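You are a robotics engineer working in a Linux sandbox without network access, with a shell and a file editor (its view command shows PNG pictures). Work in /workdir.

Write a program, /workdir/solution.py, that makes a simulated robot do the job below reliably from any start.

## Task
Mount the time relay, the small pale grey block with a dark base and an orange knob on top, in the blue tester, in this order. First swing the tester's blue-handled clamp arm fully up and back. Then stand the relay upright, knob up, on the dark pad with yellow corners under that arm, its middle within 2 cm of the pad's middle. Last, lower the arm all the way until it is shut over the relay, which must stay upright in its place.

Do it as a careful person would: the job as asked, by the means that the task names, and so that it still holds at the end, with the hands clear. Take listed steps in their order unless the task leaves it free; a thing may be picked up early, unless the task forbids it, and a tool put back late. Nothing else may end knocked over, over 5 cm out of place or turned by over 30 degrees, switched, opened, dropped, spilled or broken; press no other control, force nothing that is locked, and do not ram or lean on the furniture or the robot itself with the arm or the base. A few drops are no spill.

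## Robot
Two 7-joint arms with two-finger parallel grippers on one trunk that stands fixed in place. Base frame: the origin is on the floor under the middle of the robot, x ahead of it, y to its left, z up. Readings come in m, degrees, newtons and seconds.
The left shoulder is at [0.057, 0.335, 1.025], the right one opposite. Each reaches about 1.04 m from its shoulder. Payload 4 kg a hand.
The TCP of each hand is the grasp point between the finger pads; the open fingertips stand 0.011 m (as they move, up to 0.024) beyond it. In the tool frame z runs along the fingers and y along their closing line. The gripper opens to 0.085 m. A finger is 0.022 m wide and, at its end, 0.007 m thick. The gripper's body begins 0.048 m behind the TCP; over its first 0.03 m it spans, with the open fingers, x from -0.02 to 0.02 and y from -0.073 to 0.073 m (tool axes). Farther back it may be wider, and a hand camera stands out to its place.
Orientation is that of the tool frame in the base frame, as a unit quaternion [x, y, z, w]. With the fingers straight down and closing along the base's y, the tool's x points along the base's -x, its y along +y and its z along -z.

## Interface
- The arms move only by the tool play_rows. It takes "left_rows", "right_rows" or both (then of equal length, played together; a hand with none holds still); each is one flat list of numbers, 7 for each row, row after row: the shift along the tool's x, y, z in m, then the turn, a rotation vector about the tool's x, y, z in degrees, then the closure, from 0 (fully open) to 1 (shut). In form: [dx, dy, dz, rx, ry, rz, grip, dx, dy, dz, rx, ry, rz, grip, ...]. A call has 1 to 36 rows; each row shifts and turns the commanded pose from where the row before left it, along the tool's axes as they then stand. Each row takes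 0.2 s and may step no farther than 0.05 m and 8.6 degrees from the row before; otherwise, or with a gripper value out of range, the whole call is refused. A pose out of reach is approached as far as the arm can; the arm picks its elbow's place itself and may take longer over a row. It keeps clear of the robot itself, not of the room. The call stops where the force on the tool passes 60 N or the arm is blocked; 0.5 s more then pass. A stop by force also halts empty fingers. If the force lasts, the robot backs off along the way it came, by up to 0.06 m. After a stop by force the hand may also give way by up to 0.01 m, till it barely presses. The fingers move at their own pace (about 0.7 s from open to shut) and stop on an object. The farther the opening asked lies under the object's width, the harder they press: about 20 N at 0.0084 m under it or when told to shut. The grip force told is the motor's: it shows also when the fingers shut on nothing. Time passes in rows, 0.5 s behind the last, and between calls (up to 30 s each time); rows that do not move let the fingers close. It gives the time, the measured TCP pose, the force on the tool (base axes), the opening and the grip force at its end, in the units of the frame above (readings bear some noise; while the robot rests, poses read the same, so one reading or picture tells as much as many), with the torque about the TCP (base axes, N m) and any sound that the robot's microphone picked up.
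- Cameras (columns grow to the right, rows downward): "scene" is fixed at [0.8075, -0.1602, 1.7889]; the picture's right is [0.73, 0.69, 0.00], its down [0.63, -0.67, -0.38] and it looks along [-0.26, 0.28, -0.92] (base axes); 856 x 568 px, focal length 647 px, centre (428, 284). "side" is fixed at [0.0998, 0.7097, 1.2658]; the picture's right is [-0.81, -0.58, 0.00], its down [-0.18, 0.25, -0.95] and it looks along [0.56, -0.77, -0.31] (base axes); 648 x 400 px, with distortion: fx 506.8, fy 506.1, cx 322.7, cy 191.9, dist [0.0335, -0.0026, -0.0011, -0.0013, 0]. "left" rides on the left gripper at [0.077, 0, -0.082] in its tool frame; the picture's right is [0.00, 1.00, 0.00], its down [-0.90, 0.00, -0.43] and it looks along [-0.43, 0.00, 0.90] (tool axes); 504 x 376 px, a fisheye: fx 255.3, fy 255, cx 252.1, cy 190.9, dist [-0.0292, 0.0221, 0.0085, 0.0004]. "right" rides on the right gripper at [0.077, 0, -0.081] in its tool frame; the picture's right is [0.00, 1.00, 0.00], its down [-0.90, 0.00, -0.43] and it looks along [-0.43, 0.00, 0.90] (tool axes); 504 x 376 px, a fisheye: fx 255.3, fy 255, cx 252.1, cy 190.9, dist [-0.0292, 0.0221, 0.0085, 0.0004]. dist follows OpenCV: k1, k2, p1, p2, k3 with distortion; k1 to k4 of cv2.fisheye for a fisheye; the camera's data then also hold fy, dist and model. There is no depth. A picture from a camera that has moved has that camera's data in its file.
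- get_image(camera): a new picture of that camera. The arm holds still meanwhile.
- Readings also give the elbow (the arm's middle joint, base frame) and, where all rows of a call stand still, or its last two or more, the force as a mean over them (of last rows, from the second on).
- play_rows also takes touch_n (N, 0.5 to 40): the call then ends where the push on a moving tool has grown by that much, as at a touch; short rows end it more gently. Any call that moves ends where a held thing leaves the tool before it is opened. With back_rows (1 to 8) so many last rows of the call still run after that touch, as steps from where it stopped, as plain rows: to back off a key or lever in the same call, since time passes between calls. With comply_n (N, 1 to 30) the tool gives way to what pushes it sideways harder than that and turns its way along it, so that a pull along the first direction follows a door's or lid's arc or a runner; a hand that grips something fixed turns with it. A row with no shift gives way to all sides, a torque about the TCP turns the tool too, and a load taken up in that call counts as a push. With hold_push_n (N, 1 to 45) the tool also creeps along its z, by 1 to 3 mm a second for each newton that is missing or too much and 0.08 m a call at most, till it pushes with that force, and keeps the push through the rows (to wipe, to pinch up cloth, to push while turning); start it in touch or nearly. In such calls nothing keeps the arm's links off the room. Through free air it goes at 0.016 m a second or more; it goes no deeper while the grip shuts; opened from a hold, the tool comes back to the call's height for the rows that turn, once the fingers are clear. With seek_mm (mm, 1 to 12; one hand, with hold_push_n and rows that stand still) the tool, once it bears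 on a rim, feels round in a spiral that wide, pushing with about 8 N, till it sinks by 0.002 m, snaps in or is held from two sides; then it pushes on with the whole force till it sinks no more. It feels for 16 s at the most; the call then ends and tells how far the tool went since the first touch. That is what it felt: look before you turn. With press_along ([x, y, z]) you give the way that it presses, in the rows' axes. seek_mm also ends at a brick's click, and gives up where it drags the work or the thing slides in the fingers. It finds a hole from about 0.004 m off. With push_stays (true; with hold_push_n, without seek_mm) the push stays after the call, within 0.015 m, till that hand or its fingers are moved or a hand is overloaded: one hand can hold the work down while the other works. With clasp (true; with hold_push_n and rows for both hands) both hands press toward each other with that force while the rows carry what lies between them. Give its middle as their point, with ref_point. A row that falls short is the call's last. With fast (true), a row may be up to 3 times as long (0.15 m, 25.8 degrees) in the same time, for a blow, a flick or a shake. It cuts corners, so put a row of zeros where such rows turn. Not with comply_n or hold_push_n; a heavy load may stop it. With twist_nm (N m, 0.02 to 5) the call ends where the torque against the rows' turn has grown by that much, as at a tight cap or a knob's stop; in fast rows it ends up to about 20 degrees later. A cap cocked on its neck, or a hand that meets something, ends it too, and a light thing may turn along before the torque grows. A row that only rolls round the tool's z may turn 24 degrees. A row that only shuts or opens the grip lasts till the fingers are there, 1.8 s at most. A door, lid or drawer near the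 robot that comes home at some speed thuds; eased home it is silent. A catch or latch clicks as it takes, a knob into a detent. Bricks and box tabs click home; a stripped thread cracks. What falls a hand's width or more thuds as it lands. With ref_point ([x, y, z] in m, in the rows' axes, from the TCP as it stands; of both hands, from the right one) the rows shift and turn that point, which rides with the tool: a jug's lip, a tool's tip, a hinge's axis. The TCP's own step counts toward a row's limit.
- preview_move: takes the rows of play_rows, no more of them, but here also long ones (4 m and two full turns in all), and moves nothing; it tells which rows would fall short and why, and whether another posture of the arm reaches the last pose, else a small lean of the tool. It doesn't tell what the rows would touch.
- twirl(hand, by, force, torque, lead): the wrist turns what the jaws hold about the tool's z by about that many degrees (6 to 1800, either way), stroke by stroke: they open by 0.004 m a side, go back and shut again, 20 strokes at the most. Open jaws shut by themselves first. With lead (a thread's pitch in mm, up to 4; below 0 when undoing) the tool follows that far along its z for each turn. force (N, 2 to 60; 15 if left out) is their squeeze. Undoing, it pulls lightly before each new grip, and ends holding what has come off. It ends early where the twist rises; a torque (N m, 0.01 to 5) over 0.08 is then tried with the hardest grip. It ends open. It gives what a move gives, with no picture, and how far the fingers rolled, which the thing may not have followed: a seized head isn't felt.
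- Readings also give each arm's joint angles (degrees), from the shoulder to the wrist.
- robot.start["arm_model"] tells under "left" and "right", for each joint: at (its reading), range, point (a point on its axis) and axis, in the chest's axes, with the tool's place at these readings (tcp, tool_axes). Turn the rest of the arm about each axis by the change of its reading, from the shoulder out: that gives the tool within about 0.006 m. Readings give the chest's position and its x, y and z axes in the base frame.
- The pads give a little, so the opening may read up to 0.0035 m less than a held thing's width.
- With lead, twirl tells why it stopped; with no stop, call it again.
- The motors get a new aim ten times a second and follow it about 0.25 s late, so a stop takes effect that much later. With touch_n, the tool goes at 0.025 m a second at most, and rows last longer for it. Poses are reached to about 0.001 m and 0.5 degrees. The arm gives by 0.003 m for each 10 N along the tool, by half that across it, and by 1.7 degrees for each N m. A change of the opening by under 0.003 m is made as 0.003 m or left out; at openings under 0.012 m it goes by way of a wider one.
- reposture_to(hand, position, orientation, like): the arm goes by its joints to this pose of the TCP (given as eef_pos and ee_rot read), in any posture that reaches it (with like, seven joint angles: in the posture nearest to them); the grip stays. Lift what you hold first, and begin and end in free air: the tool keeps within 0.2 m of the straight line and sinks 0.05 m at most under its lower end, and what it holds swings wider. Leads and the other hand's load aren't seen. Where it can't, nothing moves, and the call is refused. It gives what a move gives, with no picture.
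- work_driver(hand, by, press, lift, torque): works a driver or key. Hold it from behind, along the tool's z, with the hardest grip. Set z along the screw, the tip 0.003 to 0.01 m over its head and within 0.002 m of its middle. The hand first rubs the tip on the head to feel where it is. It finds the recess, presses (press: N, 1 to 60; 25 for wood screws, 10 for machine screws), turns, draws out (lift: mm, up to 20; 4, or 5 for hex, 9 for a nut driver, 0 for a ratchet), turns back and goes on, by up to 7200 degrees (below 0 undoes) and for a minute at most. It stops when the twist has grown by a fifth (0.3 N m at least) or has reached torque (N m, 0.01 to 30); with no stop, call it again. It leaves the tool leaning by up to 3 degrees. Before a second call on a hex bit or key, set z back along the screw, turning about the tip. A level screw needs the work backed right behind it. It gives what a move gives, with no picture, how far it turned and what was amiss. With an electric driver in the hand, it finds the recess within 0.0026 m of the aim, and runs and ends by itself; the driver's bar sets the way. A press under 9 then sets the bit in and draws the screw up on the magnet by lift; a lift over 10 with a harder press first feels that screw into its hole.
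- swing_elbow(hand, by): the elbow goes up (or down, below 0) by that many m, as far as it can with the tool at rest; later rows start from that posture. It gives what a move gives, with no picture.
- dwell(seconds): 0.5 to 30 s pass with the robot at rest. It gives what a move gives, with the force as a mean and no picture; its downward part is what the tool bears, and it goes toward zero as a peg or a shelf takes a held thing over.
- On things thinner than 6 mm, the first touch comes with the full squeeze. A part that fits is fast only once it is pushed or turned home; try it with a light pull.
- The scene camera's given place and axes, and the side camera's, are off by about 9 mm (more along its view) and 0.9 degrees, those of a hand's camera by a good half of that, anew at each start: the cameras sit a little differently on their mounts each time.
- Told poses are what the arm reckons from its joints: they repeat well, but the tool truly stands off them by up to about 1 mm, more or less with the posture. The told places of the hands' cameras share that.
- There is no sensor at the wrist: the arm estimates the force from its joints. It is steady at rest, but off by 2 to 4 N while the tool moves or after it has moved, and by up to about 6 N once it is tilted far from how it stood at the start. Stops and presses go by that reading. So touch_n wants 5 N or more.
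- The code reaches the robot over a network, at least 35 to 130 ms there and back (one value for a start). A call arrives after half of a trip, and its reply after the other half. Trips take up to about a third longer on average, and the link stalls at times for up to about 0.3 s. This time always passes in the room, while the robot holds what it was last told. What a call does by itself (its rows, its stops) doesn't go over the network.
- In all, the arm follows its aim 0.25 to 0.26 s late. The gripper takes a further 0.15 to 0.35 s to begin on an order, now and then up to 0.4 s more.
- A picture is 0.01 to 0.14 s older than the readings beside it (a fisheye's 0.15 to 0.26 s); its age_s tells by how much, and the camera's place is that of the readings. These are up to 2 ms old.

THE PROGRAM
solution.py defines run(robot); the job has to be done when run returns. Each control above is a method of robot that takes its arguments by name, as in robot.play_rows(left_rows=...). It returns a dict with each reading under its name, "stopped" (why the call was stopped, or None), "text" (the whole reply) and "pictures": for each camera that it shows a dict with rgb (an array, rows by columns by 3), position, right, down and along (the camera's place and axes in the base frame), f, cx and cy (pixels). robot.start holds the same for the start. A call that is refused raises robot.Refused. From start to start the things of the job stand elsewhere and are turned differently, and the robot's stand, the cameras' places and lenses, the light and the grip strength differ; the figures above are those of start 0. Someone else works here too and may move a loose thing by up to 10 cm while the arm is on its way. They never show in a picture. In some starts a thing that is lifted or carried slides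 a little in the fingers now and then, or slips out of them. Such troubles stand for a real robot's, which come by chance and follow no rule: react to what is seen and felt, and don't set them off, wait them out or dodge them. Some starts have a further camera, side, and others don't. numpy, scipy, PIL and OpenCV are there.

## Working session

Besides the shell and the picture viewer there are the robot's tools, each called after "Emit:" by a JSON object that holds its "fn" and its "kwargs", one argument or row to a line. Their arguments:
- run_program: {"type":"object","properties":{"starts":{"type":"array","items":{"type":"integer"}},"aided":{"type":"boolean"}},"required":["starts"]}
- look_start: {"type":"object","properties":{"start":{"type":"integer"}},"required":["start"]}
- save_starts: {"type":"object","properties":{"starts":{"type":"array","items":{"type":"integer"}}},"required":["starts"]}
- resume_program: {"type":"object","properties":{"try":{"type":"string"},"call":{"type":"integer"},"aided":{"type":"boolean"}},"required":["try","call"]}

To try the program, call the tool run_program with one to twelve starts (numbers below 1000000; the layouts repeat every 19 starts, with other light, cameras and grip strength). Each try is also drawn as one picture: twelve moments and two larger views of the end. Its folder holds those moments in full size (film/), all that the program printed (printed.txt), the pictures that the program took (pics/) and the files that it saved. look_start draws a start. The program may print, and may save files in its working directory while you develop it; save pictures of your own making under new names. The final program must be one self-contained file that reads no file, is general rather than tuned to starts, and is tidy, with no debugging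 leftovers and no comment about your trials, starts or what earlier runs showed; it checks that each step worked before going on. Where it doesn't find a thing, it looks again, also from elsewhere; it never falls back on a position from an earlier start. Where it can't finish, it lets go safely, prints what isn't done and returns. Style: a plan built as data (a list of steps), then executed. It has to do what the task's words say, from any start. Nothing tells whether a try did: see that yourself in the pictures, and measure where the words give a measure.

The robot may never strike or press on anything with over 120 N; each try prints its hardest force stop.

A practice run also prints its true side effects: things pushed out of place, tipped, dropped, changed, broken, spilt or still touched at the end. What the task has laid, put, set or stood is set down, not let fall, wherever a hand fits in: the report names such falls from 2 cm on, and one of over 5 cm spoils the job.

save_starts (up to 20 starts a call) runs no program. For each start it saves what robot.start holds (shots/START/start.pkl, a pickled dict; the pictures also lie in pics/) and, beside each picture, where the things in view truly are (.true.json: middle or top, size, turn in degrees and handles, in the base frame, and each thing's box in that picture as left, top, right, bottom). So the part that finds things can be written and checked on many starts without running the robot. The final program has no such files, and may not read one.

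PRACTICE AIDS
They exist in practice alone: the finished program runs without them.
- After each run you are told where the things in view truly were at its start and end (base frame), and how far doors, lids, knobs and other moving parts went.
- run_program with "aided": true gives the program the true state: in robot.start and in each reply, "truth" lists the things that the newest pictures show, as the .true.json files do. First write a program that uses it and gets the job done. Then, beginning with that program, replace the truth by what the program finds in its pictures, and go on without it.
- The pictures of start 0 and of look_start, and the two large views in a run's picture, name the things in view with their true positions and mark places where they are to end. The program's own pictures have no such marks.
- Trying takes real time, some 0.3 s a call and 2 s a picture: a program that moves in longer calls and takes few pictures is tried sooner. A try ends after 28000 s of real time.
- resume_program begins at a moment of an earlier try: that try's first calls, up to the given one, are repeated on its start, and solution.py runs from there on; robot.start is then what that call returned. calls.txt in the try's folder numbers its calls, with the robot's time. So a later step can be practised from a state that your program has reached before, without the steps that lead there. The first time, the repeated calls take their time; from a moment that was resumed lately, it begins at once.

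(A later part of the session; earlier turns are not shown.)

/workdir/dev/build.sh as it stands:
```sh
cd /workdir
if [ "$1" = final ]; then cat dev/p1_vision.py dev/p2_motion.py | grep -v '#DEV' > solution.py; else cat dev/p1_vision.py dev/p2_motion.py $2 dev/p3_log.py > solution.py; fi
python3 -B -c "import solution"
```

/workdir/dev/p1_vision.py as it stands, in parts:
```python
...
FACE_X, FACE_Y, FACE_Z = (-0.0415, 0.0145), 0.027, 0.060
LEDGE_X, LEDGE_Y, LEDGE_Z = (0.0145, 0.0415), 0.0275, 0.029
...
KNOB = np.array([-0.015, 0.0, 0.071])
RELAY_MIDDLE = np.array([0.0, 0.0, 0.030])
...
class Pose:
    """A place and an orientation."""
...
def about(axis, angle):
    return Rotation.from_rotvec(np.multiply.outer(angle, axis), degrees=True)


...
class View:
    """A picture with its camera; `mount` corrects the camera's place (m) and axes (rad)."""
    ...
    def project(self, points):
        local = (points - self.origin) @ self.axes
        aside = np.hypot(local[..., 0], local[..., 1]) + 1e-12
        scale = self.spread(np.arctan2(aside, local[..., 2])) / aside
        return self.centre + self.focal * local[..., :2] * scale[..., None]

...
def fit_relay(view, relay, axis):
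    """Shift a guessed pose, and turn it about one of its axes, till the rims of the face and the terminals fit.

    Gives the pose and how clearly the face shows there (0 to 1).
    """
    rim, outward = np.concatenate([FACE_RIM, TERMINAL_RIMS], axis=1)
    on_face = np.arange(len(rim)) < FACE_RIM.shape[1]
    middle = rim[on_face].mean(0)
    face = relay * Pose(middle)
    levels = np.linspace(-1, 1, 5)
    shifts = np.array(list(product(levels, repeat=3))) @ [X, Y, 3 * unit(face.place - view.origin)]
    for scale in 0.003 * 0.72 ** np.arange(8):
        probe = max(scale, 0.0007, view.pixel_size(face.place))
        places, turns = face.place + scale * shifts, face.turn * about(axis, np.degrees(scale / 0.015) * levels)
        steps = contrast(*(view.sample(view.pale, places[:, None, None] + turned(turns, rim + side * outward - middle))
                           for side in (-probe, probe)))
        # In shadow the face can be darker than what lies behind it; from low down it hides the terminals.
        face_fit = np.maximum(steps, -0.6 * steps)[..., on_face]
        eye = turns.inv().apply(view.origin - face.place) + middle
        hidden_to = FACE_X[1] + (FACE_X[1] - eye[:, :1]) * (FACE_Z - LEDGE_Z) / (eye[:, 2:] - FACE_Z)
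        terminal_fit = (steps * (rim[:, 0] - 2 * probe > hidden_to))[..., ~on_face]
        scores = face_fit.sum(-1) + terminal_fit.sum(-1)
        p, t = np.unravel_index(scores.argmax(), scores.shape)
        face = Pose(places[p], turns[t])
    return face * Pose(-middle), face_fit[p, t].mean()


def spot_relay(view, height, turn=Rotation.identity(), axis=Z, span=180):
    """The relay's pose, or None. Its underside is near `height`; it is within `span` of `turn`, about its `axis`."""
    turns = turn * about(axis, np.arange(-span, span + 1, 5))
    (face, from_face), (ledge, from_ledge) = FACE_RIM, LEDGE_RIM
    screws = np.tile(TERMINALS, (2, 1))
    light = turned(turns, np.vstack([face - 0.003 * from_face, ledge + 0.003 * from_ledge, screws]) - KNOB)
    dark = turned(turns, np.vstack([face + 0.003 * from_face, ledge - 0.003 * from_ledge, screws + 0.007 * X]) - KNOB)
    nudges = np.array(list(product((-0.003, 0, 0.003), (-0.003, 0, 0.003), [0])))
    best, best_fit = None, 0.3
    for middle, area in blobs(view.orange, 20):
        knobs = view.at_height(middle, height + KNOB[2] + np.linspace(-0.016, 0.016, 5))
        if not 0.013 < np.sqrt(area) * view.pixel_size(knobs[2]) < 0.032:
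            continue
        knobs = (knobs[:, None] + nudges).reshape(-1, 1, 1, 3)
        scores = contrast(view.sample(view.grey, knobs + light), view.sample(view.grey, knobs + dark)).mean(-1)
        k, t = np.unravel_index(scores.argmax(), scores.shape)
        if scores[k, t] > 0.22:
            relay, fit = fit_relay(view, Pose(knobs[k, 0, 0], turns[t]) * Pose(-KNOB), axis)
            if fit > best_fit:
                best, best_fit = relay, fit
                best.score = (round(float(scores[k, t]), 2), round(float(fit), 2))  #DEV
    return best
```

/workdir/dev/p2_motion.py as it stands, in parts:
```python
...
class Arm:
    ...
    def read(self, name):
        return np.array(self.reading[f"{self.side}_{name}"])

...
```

```bash
cd /workdir; grep -E "open_clamp|let_go|shut_clamp" runs/011_start0/log.txt | sed -E 's/ J \[[^]]*\] ez [0-9.]+//' | cut -c1-130 | head -24; echo; grep -hE "_clamp play" runs/011_*/log.txt | grep -E " g 0.01" | sed -E 's/.* g (0[0-9.]+ [0-9.]+) .*/\1/' | tr '\n' ';'
```

```text
24 open_clamp play 42.9 l [0.8192, 0.1113, 0.977] F [-1.5, 4.3, -0.1] g 0.0512 0.0   23.0 [0.574, 0.259, 0.82] -95.0 0 0.0
25 open_clamp play 44.3 l [0.8836, 0.0879, 0.9589] F [-0.9, 4.2, -1.2] g 0.0512 0.1   23.0 [0.574, 0.259, 0.82] -95.0 0 0.0
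26 open_clamp play 49.8 l [0.8832, 0.0876, 0.9592] F [-0.8, 3.4, -1.4] g 0.017 3.6   22.5 [0.574, 0.259, 0.82] -95.0 0 0.0
27 let_go play 51.4 l [0.8834, 0.0881, 0.9591] F [-1.9, 4.3, -1.4] g 0.0719 0.2   22.4 [0.574, 0.259, 0.82] -95.0 0 0.0
28 let_go play 52.9 l [0.8199, 0.1115, 0.9765] F [2.2, 2.1, 0.0] g 0.0719 0.1   22.4 [0.574, 0.259, 0.82] -95.0 0 0.0
29 open_clamp play 54.1 l [0.8194, 0.111, 0.976] F [2.1, 2.4, 0.2] g 0.0508 0.0   22.4 [0.574, 0.259, 0.82] -95.0 0 0.0
30 open_clamp play 55.6 l [0.8833, 0.0877, 0.9589] F [-0.8, 1.7, -0.8] g 0.0508 0.1   22.4 [0.574, 0.259, 0.82] -95.0 0 0.0
31 open_clamp play 61.1 l [0.8832, 0.0879, 0.9592] F [-0.7, 1.7, -0.5] g 0.017 4.3   22.4 [0.574, 0.259, 0.82] -95.0 0 0.0
32 let_go play 62.7 l [0.8833, 0.0879, 0.9591] F [-1.0, 1.3, -0.3] g 0.0725 0.0   22.4 [0.574, 0.259, 0.82] -95.0 0 0.0
33 let_go play 64.2 l [0.8201, 0.1113, 0.9767] F [1.6, 2.3, -1.0] g 0.0725 0.0   22.4 [0.574, 0.259, 0.82] -95.0 0 0.0
34 open_clamp play 65.4 l [0.8196, 0.111, 0.9762] F [1.1, 4.5, -1.8] g 0.0515 0.1   22.4 [0.574, 0.259, 0.82] -95.0 0 0.0
35 open_clamp play 66.7 l [0.8839, 0.0876, 0.9591] F [-0.9, 2.7, -0.7] g 0.0515 0.1   22.4 [0.574, 0.259, 0.82] -95.0 0 0.0
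36 open_clamp play 68.1 l [0.883, 0.0882, 0.959] F [0.2, 2.5, -0.8] g 0.0177 3.7   22.3 [0.574, 0.259, 0.82] -95.0 0 0.0
37 let_go play 69.6 l [0.883, 0.0883, 0.9591] F [0.2, 2.5, -0.8] g 0.0725 0.1   22.3 [0.574, 0.259, 0.82] -95.0 0 0.0
38 let_go play 71.2 l [0.8195, 0.1114, 0.9768] F [-0.2, 2.4, -1.8] g 0.0725 0.0   22.3 [0.574, 0.259, 0.82] -95.0 0 0.0
39 open_clamp play 72.5 l [0.8197, 0.1111, 0.9767] F [0.3, 2.9, -1.7] g 0.0512 0.0   22.3 [0.574, 0.259, 0.82] -95.0 0 0.0
40 open_clamp play 74.6 l [0.8835, 0.0885, 0.9594] F [0.2, 1.7, -1.0] g 0.0512 0.3   22.3 [0.574, 0.259, 0.82] -95.0 0 0.0
41 open_clamp play 80.2 l [0.8835, 0.0886, 0.9594] F [0.2, 1.8, -1.0] g 0.017 3.7   22.2 [0.574, 0.259, 0.82] -95.0 0 0.0
42 let_go play 81.5 l [0.8833, 0.0886, 0.9591] F [0.8, 3.6, -1.8] g 0.0725 0.0   22.2 [0.574, 0.259, 0.82] -95.0 0 0.0
43 let_go play 83.8 l [0.8197, 0.1109, 0.976] F [0.5, 2.5, -0.8] g 0.0725 0.1   22.2 [0.574, 0.259, 0.82] -95.0 0 0.0
44 open_clamp play 85.0 l [0.8197, 0.1109, 0.9761] F [0.5, 2.5, -0.8] g 0.0515 0.1   22.2 [0.574, 0.259, 0.82] -95.0 0 0.0
45 open_clamp play 86.3 l [0.8829, 0.0877, 0.9587] F [0.9, 3.8, -1.5] g 0.0515 0.0   22.2 [0.574, 0.259, 0.82] -95.0 0 0.0
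46 open_clamp play 91.9 l [0.8829, 0.0879, 0.9587] F [1.1, 3.8, -1.6] g 0.0177 5.1   22.2 [0.574, 0.259, 0.82] -95.0 0 0.0
47 open_clamp play 93.0 l [0.8829, 0.0879, 0.9587] F [1.1, 3.9, -1.6] g 0.0223 0.0   22.2 [0.574, 0.259, 0.82] -95.0 0 0.0

0.017 3.6;0.017 4.3;0.0177 3.7;0.017 3.7;0.0177 5.1;0.018 5.0;0.018 5.9;0.0179 17.4;0.0179 18.0;0.0172 18.5;0.0176 18.4;0.0177 18.9;0.0177 18.5;0.0173 18.5;0.0175 17.7;0.0173 15.9;0.0177 18.5;0.0173 17.2;0.0176 18.6;0.0177 19.1;0.0177 19.8;0.0175 19.2;0.0175 18.9;0.0173 17.4;0.0176 18.0;0.0179 17.3;0.0179 17.9;0.0173 20.3;0.0175 20.4;
```

```bash
cd /workdir; cat > dev/lg.sh <<'EOF'
# usage: lg.sh run from to
awk -v a=$2 -v b=$3 '{ if ($1 ~ /^[0-9]+$/) n=$1; if (n>=a && n<=b) print }' /workdir/runs/$1/log.txt | sed -E 's/ J \[[^]]*\] ez [0-9.]+//; s/; the commanded pose is now the measured one//; s/, /,/g' | cut -c1-200
EOF
for s in 5 6 17; do echo == $s; bash dev/lg.sh 011_start$s 45 57; done; echo == 0;  bash dev/lg.sh 011_start0 65 75
```

```text
== 5
45 grip_relay IMG 11 right 80.0 [0.566,0.008,0.82] -95.0 0 0.0
    > spot_relay P[0.5655,0.0075,0.7907] yaw -4.4 tilt 0.0 (0.69,0.84)
46 grip_relay play 71.2 r [0.546,0.0101,0.8465] F [1.0,-0.4,1.9] g 0.0561 40.6   80.0 [0.566,0.008,0.82] -95.0 0 0.0
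47 carry_relay play 73.4 r [0.5462,0.0097,0.8732] F [1.9,-0.5,-0.9] g 0.0561 40.1   80.0 [0.566,0.008,0.846] -95.0 0 0.0
49 carry_relay IMG 12 right 80.0 [0.566,0.008,0.847] -95.0 0 0.0
    > spot_relay P[0.5659,0.0074,0.8172] yaw -4.3 tilt 0.3 (0.69,0.78)
50 carry_relay play 76.5 r [0.6402,-0.0316,0.8742] F [0.9,-0.8,1.5] g 0.0228 1.6  stopped in row 6 (right hand): the held thing left the tool 80.0 [0.61,-0.012,0.82] -94.0 0 0.0
51 let_go play 78.4 r [0.6403,-0.0317,0.8742] F [1.5,-0.8,1.5] g 0.0719 0.0   80.0 [0.61,-0.012,0.82] -94.0 0 0.0
52 let_go play 80.0 r [0.591,-0.0301,0.9241] F [1.8,-1.1,0.0] g 0.0719 0.1   80.0 [0.61,-0.012,0.82] -94.0 0 0.0
54 find_relay IMG 13 right 80.0 [0.61,-0.012,0.82] -94.0 0 0.0
    > spot_relay P[0.6099,-0.0134,0.7935] yaw -3.3 tilt 0.0 (0.82,0.92)
55 find_relay play 82.5 r [0.5995,-0.0117,0.9595] F [0.8,-0.8,0.5] g 0.0851 0.1   80.0 [0.61,-0.012,0.82] -94.0 0 0.0
57 find_relay IMG 14 right 80.0 [0.61,-0.012,0.82] -94.0 0 0.0
    > spot_relay P[0.6106,-0.013,0.7946] yaw -3.6 tilt 0.0 (0.86,0.93)
== 6
45 grip_relay IMG 11 left 80.0 [0.745,0.171,0.82] -95.0 0 0.0
    > spot_relay P[0.7445,0.1704,0.7896] yaw -4.4 tilt 0.0 (0.64,0.81)
46 grip_relay play 65.7 l [0.724,0.1715,0.8443] F [1.8,1.9,2.6] g 0.056 36.6   80.0 [0.745,0.17,0.82] -95.0 0 0.0
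47 carry_relay play 67.8 l [0.7245,0.1725,0.8713] F [2.1,-1.2,-2.1] g 0.056 36.7   80.0 [0.746,0.171,0.847] -95.0 0 0.0
49 carry_relay IMG 12 left 80.0 [0.746,0.171,0.847] -95.0 0 0.0
    > spot_relay P[0.7455,0.1698,0.8163] yaw -5.4 tilt 0.0 (0.63,0.74)
50 carry_relay play 71.7 l [0.7549,-0.0102,0.8734] F [2.8,-0.8,-1.7] g 0.056 37.1   80.0 [0.776,-0.01,0.849] -90.0 0 0.0
52 carry_relay IMG 13 left 80.0 [0.776,-0.01,0.849] -90.0 0 0.0
    > spot_relay P[0.8067,-0.0101,0.8299] yaw 0.1 tilt 32.3 (0.59,0.53)
53 let_go play 76.0 l [0.7561,-0.0107,0.8557] F [-0.1,1.2,1.0] g 0.056 36.7  stopped in row 13 (left hand): the force on the tool changed by as much as was asked; the commanded pose now lies on the ro
54 let_go play 77.9 l [0.7554,-0.0101,0.8559] F [1.3,-0.6,1.1] g 0.0723 0.0   80.0 [0.773,-0.01,0.83] -90.0 7 0.0
55 let_go play 79.4 l [0.7055,-0.0104,0.9056] F [1.7,2.8,0.5] g 0.0723 0.0   80.0 [0.773,-0.01,0.83] -90.0 7 0.0
57 find_relay IMG 14 left 80.0 [0.773,-0.01,0.83] -90.0 7 0.0
    > spot_relay P[0.7676,-0.0106,0.8026] yaw 0.3 tilt 0.0 (0.61,0.78)
== 17
45 grip_relay IMG 11 left 80.0 [0.659,0.266,0.82] -95.0 0 0.0
    > spot_relay P[0.6588,0.2669,0.7926] yaw -5.0 tilt 0.0 (0.66,0.86)
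46 grip_relay play 67.4 l [0.6396,0.2686,0.8477] F [-0.6,3.0,1.4] g 0.0559 36.8   80.0 [0.659,0.266,0.82] -95.0 0 0.0
47 carry_relay play 68.8 l [0.6398,0.2691,0.8732] F [0.2,3.1,-1.4] g 0.0559 37.0   80.0 [0.659,0.267,0.845] -95.0 0 0.0
49 carry_relay IMG 12 left 80.0 [0.659,0.267,0.845] -95.0 0 0.0
    > spot_relay P[0.6584,0.2675,0.8168] yaw -5.0 tilt 0.4 (0.6,0.78)
50 carry_relay play 72.7 l [0.7176,0.1414,0.8785] F [0.8,2.5,-1.2] g 0.0 29.1  stopped in row 8 (left hand): the held thing left the tool 80.0 [0.717,0.157,0.821] -85.0 2 1.0
51 let_go play 74.2 l [0.7176,0.1424,0.8785] F [2.0,2.5,0.3] g 0.0725 0.0   80.0 [0.717,0.168,0.826] -79.0 12 0.6
52 let_go play 75.8 l [0.6666,0.1443,0.9265] F [0.3,2.6,-0.6] g 0.0725 0.1   80.0 [0.719,0.167,0.82] -73.0 0 0.5
54 find_relay IMG 13 left 80.0 [0.719,0.167,0.82] -73.0 0 0.5
    > spot_relay P[0.7151,0.1663,0.8017] yaw 17.6 tilt 0.0 (0.77,0.76)
55 find_relay play 78.0 l [0.7082,0.1636,0.9602] F [0.7,2.8,-0.8] g 0.0852 0.0   80.0 [0.719,0.167,0.82] -73.0 0 0.5
57 find_relay IMG 14 left 80.0 [0.719,0.167,0.82] -73.0 0 0.5
    > spot_relay P[0.7188,0.1682,0.7977] yaw 17.3 tilt 0.0 (0.8,0.88)
== 0
65 grip_relay IMG 11 left 80.0 [0.574,0.259,0.82] -95.0 0 0.0
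    > spot_relay P[0.5734,0.2594,0.7914] yaw -5.6 tilt 0.0 (0.62,0.76)
66 grip_relay play 116.4 l [0.5521,0.2594,0.8419] F [0.7,3.4,2.5] g 0.0561 19.7   80.0 [0.574,0.257,0.82] -95.0 0 0.0
67 carry_relay play 117.8 l [0.552,0.2595,0.8682] F [0.6,1.8,-3.1] g 0.0561 19.4   80.0 [0.574,0.257,0.846] -95.0 0 0.0
69 carry_relay IMG 12 left 80.0 [0.574,0.257,0.846] -95.0 0 0.0
    > spot_relay P[0.573,0.2567,0.8169] yaw -4.9 tilt 0.3 (0.67,0.81)
70 carry_relay play 123.9 l [0.7529,0.0393,0.8716] F [-0.5,1.8,-1.6] g 0.0 10.4  stopped in row 15 (left hand): the held thing left the tool 80.0 [0.731,0.017,0.825] -109.0 7 0.0
71 let_go play 125.5 l [0.7534,0.0396,0.8714] F [-2.4,3.5,-0.2] g 0.0719 0.0   80.0 [0.732,0.017,0.825] -109.0 6 0.0
72 let_go play 127.0 l [0.7036,0.0398,0.9211] F [-1.4,3.7,-2.7] g 0.0719 0.2   80.0 [0.732,0.017,0.825] -109.0 6 0.0
74 find_relay IMG 13 left 80.0 [0.732,0.017,0.825] -109.0 6 0.0
    > spot_relay P[0.7287,0.0171,0.8011] yaw -18.4 tilt 0.0 (0.87,0.91)
75 find_relay play 129.6 l [0.7199,0.02,0.9608] F [-0.8,2.3,-0.4] g 0.0853 0.1   80.0 [0.732,0.017,0.825] -109.0 6 0.0
```

```bash
cd /workdir; cat > dev/t_slide.py <<'EOF'
import sys,re,numpy as np
for run in sys.argv[1:]:
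    out=[];first=None;tcp=None;moved=''
    for l in open(run+'/log.txt'):
        if l.startswith(' '): continue
        L=[eval(x) for x in re.findall(r'\[[-0-9., e]*\]',l)]
        m=re.search(r'\[([-0-9., e]*)\] (-?\d+\.\d) (\d+)',l)
        if ' play ' in l: tcp=np.array(L[0])
        if not m: continue
        c=np.array(eval(m[1]))
        if first is None: first=c
        if not out and np.linalg.norm(c-first)>0.006 and 'carry' not in l and not moved: moved=f'MOVED at {l.split()[:2]} by {np.round(c-first,3)} yaw {m[2]}'
        if ('carry' in l or 'set_relay' in l) and 'IMG' in l: out.append(f"{np.round((c-tcp)[[0,2]]*1e3).astype(int).tolist()}t{m[3]}")
    print(run[5:],*out,moved)
EOF
python3 dev/t_slide.py runs/011_* ; python3 dev/t_draw.py 011_start6:12,13,14 011_start0:13,14,16
```

```text
011_start0 [22, -22]t0 [22, -28]t6 [20, -30]t2 [21, -29]t2 
011_start13 [20, -24]t0 [20, -25]t0 [20, -25]t0 
011_start14 [20, -26]t0 [21, -33]t1 [21, -32]t1 
011_start16 [22, -24]t0 [22, -24]t1 [21, -24]t1 
011_start17 [19, -28]t0 [20, -26]t0 [22, -26]t0 [22, -27]t0 
011_start18 [19, -28]t0 [19, -26]t0 [19, -27]t0 
011_start2 [22, -24]t0 [23, -24]t1 [23, -23]t0 
011_start4 [21, -25]t0 [21, -25]t0 [21, -24]t0 
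011_start5 [20, -26]t0 [21, -26]t0 [22, -25]t0 [21, -25]t1 
011_start6 [21, -24]t0 [21, -24]t0 [25, -25]t6 [22, -28]t0 [21, -28]t0 
011_start8 [22, -27]t0 [23, -27]t0 [24, -26]t0 
011_start9 [22, -24]t0 [22, -22]t0 [23, -22]t0 
```

View /tmp/v.png

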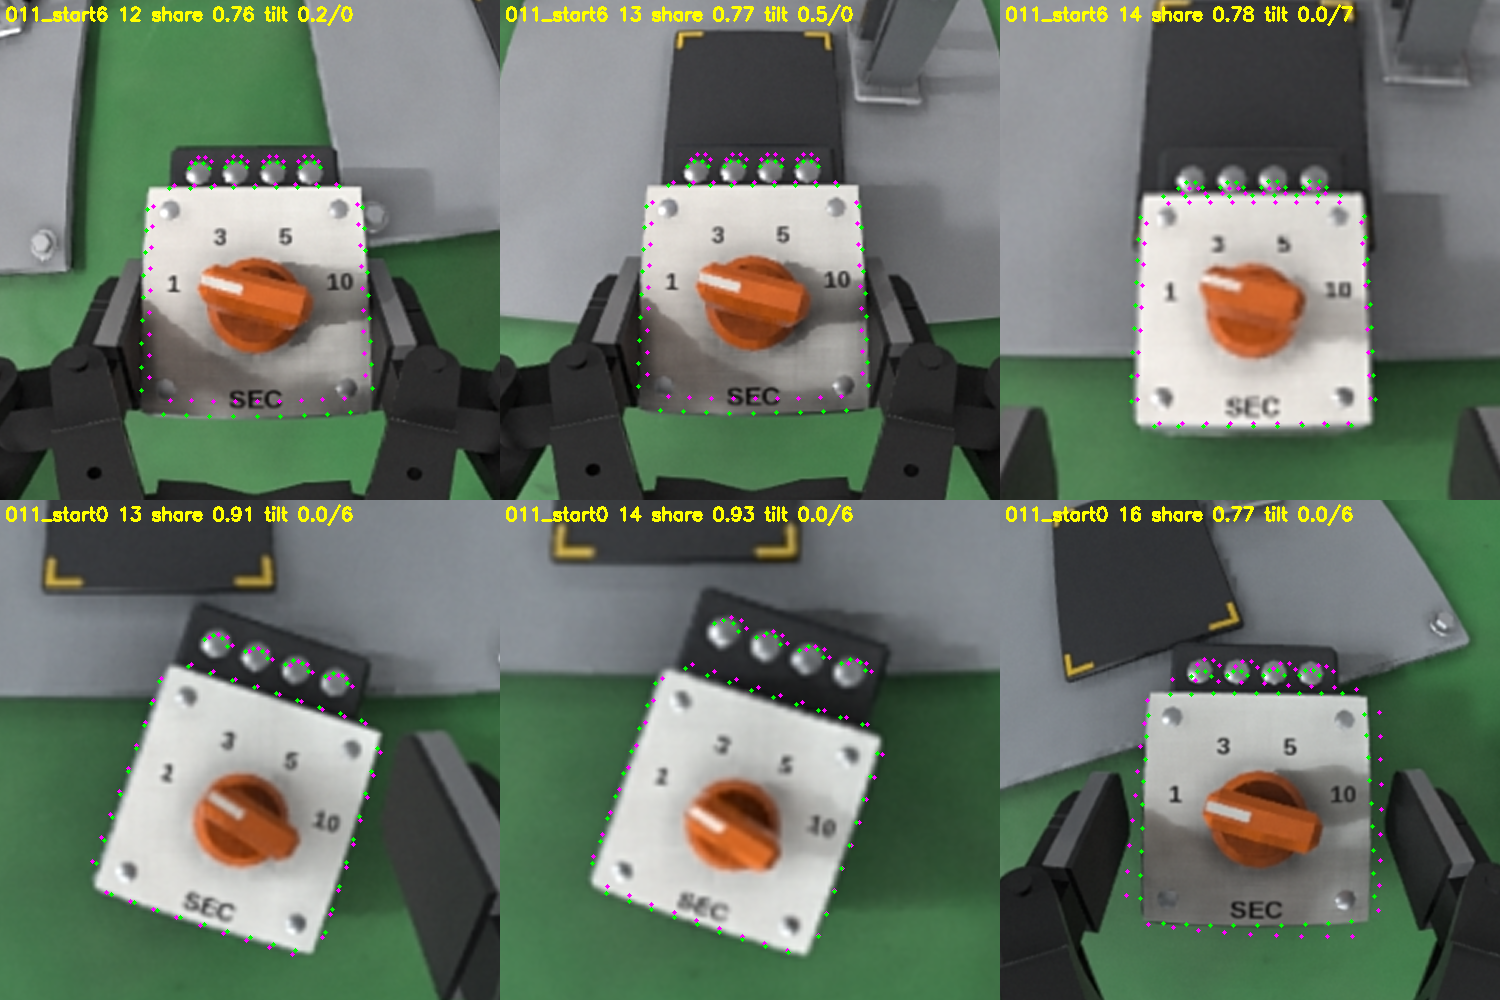

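```bash
cd /workdir; python3 - <<'EOF'
s=open('dev/p1_vision.py').read()
s=s.replace("Gives the pose and how clearly the face shows there (0 to 1).","Gives the pose and how well it fits (0 to 1).")
s=s.replace("    return face * Pose(-middle), face_fit[p, t].mean()","    return face * Pose(-middle), scores[p, t] / len(rim)")
a=s.index("        k, t = np.unravel_index(scores.argmax(), scores.shape)\n        if scores[k, t] > 0.22")
s=s[:a]+'''        for sector in np.array_split(np.arange(len(turns)), 5):
            t = sector[scores[:, sector].max(0).argmax()]
            k = scores[:, t].argmax()
            if scores[k, t] > 0.22:
                relay, fit = fit_relay(view, Pose(knobs[k, 0, 0], turns[t]) * Pose(-KNOB), axis)
                score = 0.7 * fit + 0.3 * scores[k, t]
                if score > best_score:
                    best, best_score = relay, score
                    best.score = (round(float(scores[k, t]), 2), round(float(fit), 2))  #DEV
    return best
'''
s=s.replace("best, best_fit = None, 0.3","best, best_score = None, 0.35")
open('dev/p1_vision.py','w').write(s)
EOF
cat > dev/t_rel.py <<'EOF'
import sys,pickle,re,numpy as np,glob,collections
from multiprocessing import Pool
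sys.path.insert(0,'/workdir/dev'); sys.dont_write_bytecode=True
from p1_vision import *
np.set_printoptions(suppress=True,linewidth=150)
def mount_of(run):
    l=[x for x in open(run+'/log.txt') if '> adjust' in x][-1]
    return np.array(eval(re.findall(r'\[[^\]]*\]',l)[1]))
def one(run):
    out=[];rng=np.random.default_rng(1)
    S=pickle.load(open(run+'/shots.pkl','rb')); m=mount_of(run)
    for i,s in enumerate(S):
        cam,p=list(s['pictures'].items())[0]
        if 'relay' not in s['tag'] or cam in('scene','side') or 'grey time relay' not in s['truth']: continue
        t=s['truth']['grey time relay']; c=np.array(t['centre']); v=View(p,m); tag=s['tag']
        R=about(Z,t['yaw']+90)
        for rep in range(2):
            if tag in('carry_relay','set_relay_down'): r=spot_relay(v,c[2]-0.03+rng.uniform(-.005,.012),R*about(Y,rng.uniform(-15,15)),Y,20)
            elif tag.startswith('find'):
                r=spot_relay(v,0.795+rng.uniform(-.004,.004)); tag='find_top' if np.linalg.norm((c-v.origin)[:2])<0.05 else 'find_far'
            else: r=spot_relay(v,c[2]-0.03+rng.uniform(-.004,.004),R*about(Z,rng.uniform(-30,30)),Z,40)
            out.append((run[5:],i,tag,None if r is None else np.array([*(r(RELAY_MIDDLE)-c)*1e3,r.yaw-t['yaw']-90,r.tilt-t['tilt'],*r.score])))
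    return out
res=sum(Pool(4).map(one,sys.argv[1:]),[])
G=collections.defaultdict(list)
for run,i,tag,e in res:
    if e is None:
        if tag!='find_far': print(run,i,tag,None)
        continue
    G[tag].append(e)
    if tag!='find_far' and (np.abs(e[:2]).max()>4.5 or abs(e[2])>11 or abs(e[3])>2.5 or abs(e[4])>2.5): print(run,i,tag,e.round(2))
for tag,e in G.items(): print(tag,len(e),'\n  min',np.min(e,0).round(2),'\n  max',np.max(e,0).round(2))
EOF
time python3 dev/t_rel.py runs/01[01]_*
```

```text
010_start1 19 check_relay [-3.57 -0.09 11.24  0.5   0.    0.81  0.85]
010_start1 19 check_relay [-3.57 -0.14 11.29  0.38  0.    0.81  0.85]
011_start0 13 find_top [-3.28  0.17  6.07  0.48 -6.    0.86  0.78]
011_start0 13 find_top [-3.27  0.1   5.98  0.6  -6.    0.87  0.78]
011_start0 14 find_top [-2.59 -0.51  8.32  0.6  -6.    0.9   0.86]
011_start0 14 find_top [-2.57 -0.5   8.32  0.6  -6.    0.89  0.86]
011_start0 15 grip_relay [-3.75  0.11  5.04  1.17 -6.    0.87  0.77]
011_start0 15 grip_relay [-3.74  0.14  5.34  0.74 -6.    0.86  0.77]
011_start0 16 grip_relay [-2.96 -0.81  0.29  1.14 -6.    0.62  0.64]
011_start0 16 grip_relay [-2.9  -0.84  0.32  1.3  -6.    0.62  0.64]
011_start17 22 check_relay [-2.99 -0.   11.73  0.35  0.    0.85  0.78]
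011_start17 22 check_relay [-3.03 -0.05 11.97  0.18  0.    0.86  0.78]
011_start6 15 find_top [-2.12 -0.49  5.9   0.31 -7.    0.71  0.81]
011_start6 15 find_top [-2.25 -0.5   6.71  0.31 -7.    0.73  0.81]
011_start6 16 grip_relay [-3.7  -0.33  2.51  0.7  -7.    0.65  0.74]
011_start6 16 grip_relay [-3.66 -0.31  2.31  0.73 -7.    0.64  0.74]
011_start6 17 grip_relay [-2.98 -0.68 -1.45  0.48 -7.    0.54  0.63]
011_start6 17 grip_relay [-3.07 -0.74 -1.51  0.41 -7.    0.52  0.63]
011_start6 23 check_relay [-2.59 -1.02 11.87  0.31  0.    0.83  0.77]
011_start8 15 check_relay [-4.8  -0.58 10.23  0.01  0.    0.8   0.84]
find_far 8 
  min [-9.46 -3.19  2.41  0.26 -7.    0.53  0.6 ] 
  max [-1.17 -0.54 19.09  2.11  0.    0.77  0.71]
find_top 44 
  min [-3.28 -2.04  1.54 -0.89 -7.    0.71  0.69] 
  max [2.36 2.33 8.36 0.92 0.   0.9  0.89]
grip_relay 76 
  min [-3.75 -2.98 -1.56 -0.92 -7.    0.52  0.63] 
  max [1.86 2.16 6.28 1.3  0.   0.87 0.89]
carry_relay 68 
  min [-1.16 -3.55 -1.93  0.   -1.81  0.57  0.72] 
  max [2.42 2.17 2.11 0.   0.79 0.73 0.83]
set_relay_down 28 
  min [-1.94 -2.22 -1.56  0.   -1.98  0.61  0.7 ] 
  max [1.76 1.42 3.42 0.   0.77 0.79 0.85]
check_relay 56 
  min [-4.8  -2.92  3.68 -0.35  0.    0.78  0.77] 
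  max [ 0.5   1.4  11.97  0.85  0.    0.88  0.89]
real	0m32.627s
user	1m2.657s
sys	0m1.761s
```

```bash
cd /workdir; python3 - <<'EOF'
s=open('dev/p1_vision.py').read()
a=s.index("        # In shadow the face can be darker"); b=s.index("        p, t = np.unravel_index")
s=s[:a]+'''        # In shadow the face can be darker than what lies behind it.
        steps = np.where(on_face, np.maximum(steps, -0.6 * steps), steps)
        # Seen from the front, the face merges with the wall under it and hides the terminals.
        eye = turns.inv().apply(view.origin - face.place) + middle
        hidden_to = FACE_X[1] + (FACE_X[1] - eye[:, :1]) * (FACE_Z - LEDGE_Z) / (eye[:, 2:] - FACE_Z)
        shown = np.where(on_face, (outward[:, 0] >= 0) | (eye[:, 0].mean() > FACE_X[0]), rim[:, 0] - 2 * probe > hidden_to)
        scores = np.mean(steps * shown, axis=-1)
'''+s[b:]
s=s.replace("scores[p, t] / len(rim)","scores[p, t]")
open('dev/p1_vision.py','w').write(s)
EOF
python3 dev/t_rel.py runs/01[01]_* | grep -vE "start(0|6) 1[3-7] "
```

```text
find_far 8 
  min [-3.67 -1.84  0.22  0.61 -7.    0.53  0.51] 
  max [-1.17 -0.06  8.66  2.11  0.    0.77  0.64]
find_top 44 
  min [-3.28 -2.04  1.54 -0.89 -7.    0.71  0.69] 
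  max [2.36 2.33 8.36 0.92 0.   0.9  0.89]
grip_relay 76 
  min [-3.75 -2.98 -1.56 -0.92 -7.    0.52  0.59] 
  max [1.86 2.16 6.28 1.3  0.   0.87 0.89]
carry_relay 68 
  min [-1.16 -3.55 -1.93  0.   -1.81  0.57  0.72] 
  max [2.42 2.17 2.11 0.   0.79 0.73 0.83]
set_relay_down 28 
  min [-1.94 -2.22 -1.56  0.   -1.98  0.61  0.7 ] 
  max [1.76 1.42 3.42 0.   0.77 0.79 0.85]
check_relay 56 
  min [-2.68 -2.89  2.91 -0.9   0.    0.78  0.63] 
  max [0.65 1.39 8.79 1.14 0.   0.88 0.74]
```

```bash
cd /workdir; ls runs/011_start13/film | head -30; python3 - <<'EOF'
import cv2,glob,numpy as np
f=sorted(glob.glob('/workdir/runs/011_start13/film/*'))
a=[cv2.imread(x) for x in f]
print([x.shape for x in a])
b=cv2.imread(glob.glob('/workdir/shots/13/pics/*side*.png')[0])
s=[x for x in a if x.shape[0]>500]
im=np.zeros((568,856+648,3),np.uint8); im[:,:856]=s[-1][:568,:856]; im[:400,856:]=b
cv2.imwrite('/tmp/v.png',im)
EOF
```

```text
00_0s.png
01_17s.png
02_22s.png
03_35s.png
04_47s.png
05_54s.png
06_60s.png
07_72s.png
08_84s.png
09_99s.png
10_104s.png
11_111s.png
[(400, 640, 3), (400, 640, 3), (400, 640, 3), (400, 640, 3), (400, 640, 3), (400, 640, 3), (400, 640, 3), (400, 640, 3), (400, 640, 3), (400, 640, 3), (400, 640, 3), (400, 640, 3)]Traceback (most recent call last):
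  File "<stdin>", line 7, in <module>
IndexError: list index out of range
```

View /tmp/v.png

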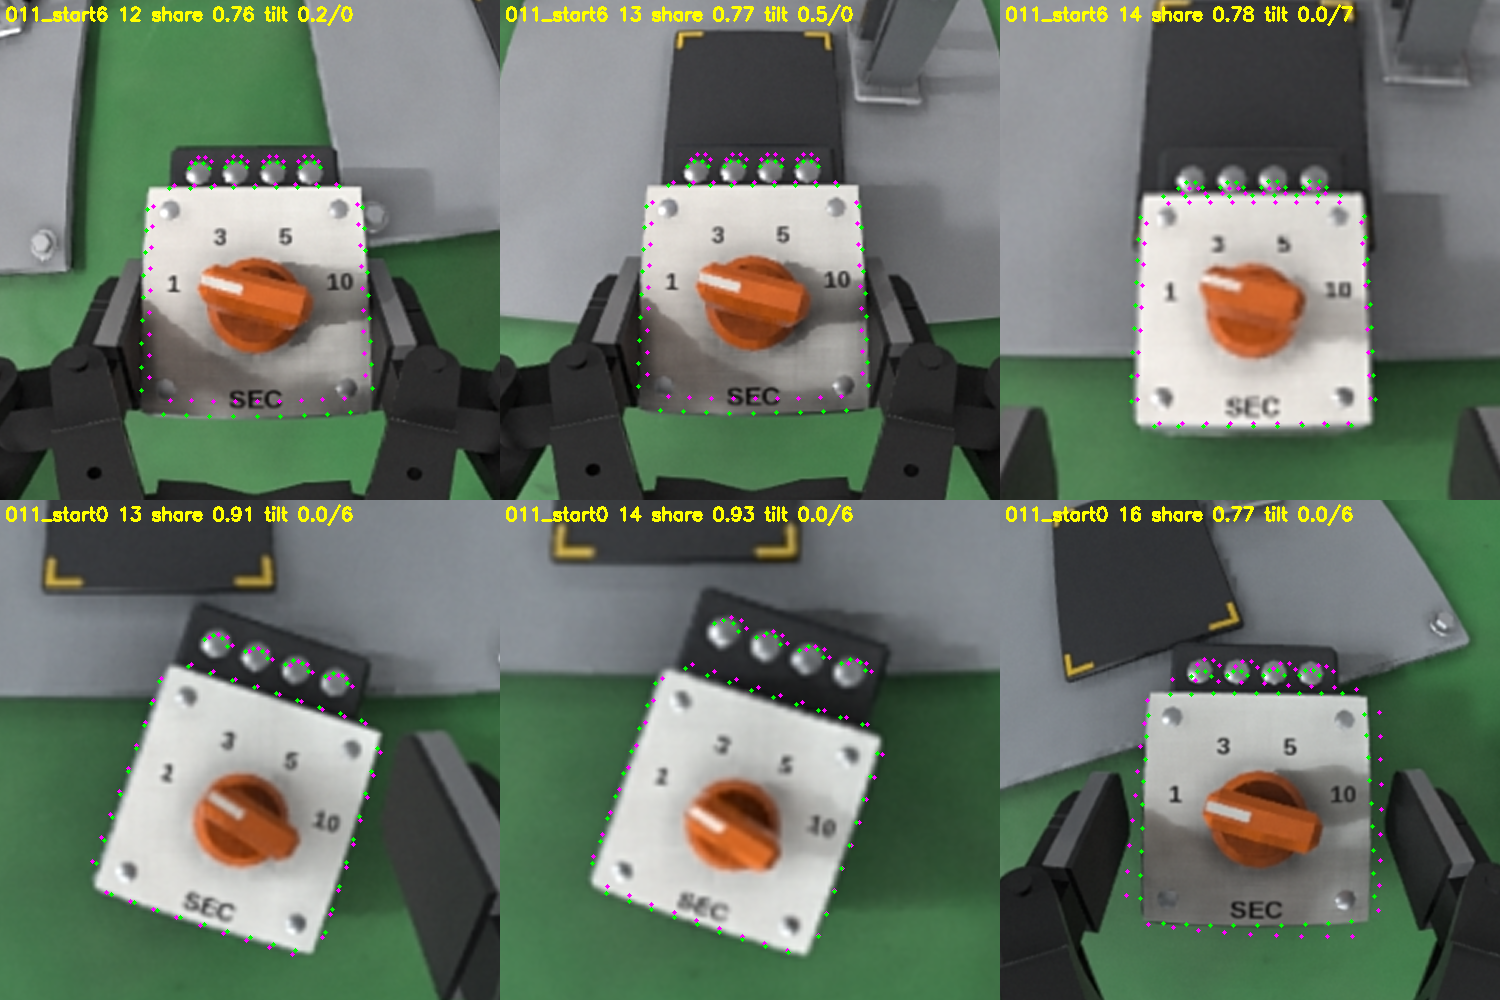

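```bash
cd /workdir; python3 -B - <<'EOF'
import sys,pickle,cv2,glob,numpy as np
sys.path.insert(0,'dev')
from p1_vision import *
d=pickle.load(open('shots/1/start.pkl','rb')); v=View(d['pictures']['scene'])
im=d['pictures']['scene']['rgb'][...,::-1].copy()
for y in (-0.7,-0.8,-0.9,-1.0,-1.1):
    a,b=np.int32(v.project(np.array([[-0.5,y,0],[0.5,y,0]])))
    cv2.line(im,tuple(a),tuple(b),(0,0,255),1); cv2.putText(im,str(y),tuple(np.int32(a+(b-a)*(-y-0.5))),0,.45,(255,0,0),1)
cv2.imwrite('/tmp/v.png',im[:400,:600])
EOF
```

```text
(no output)
```

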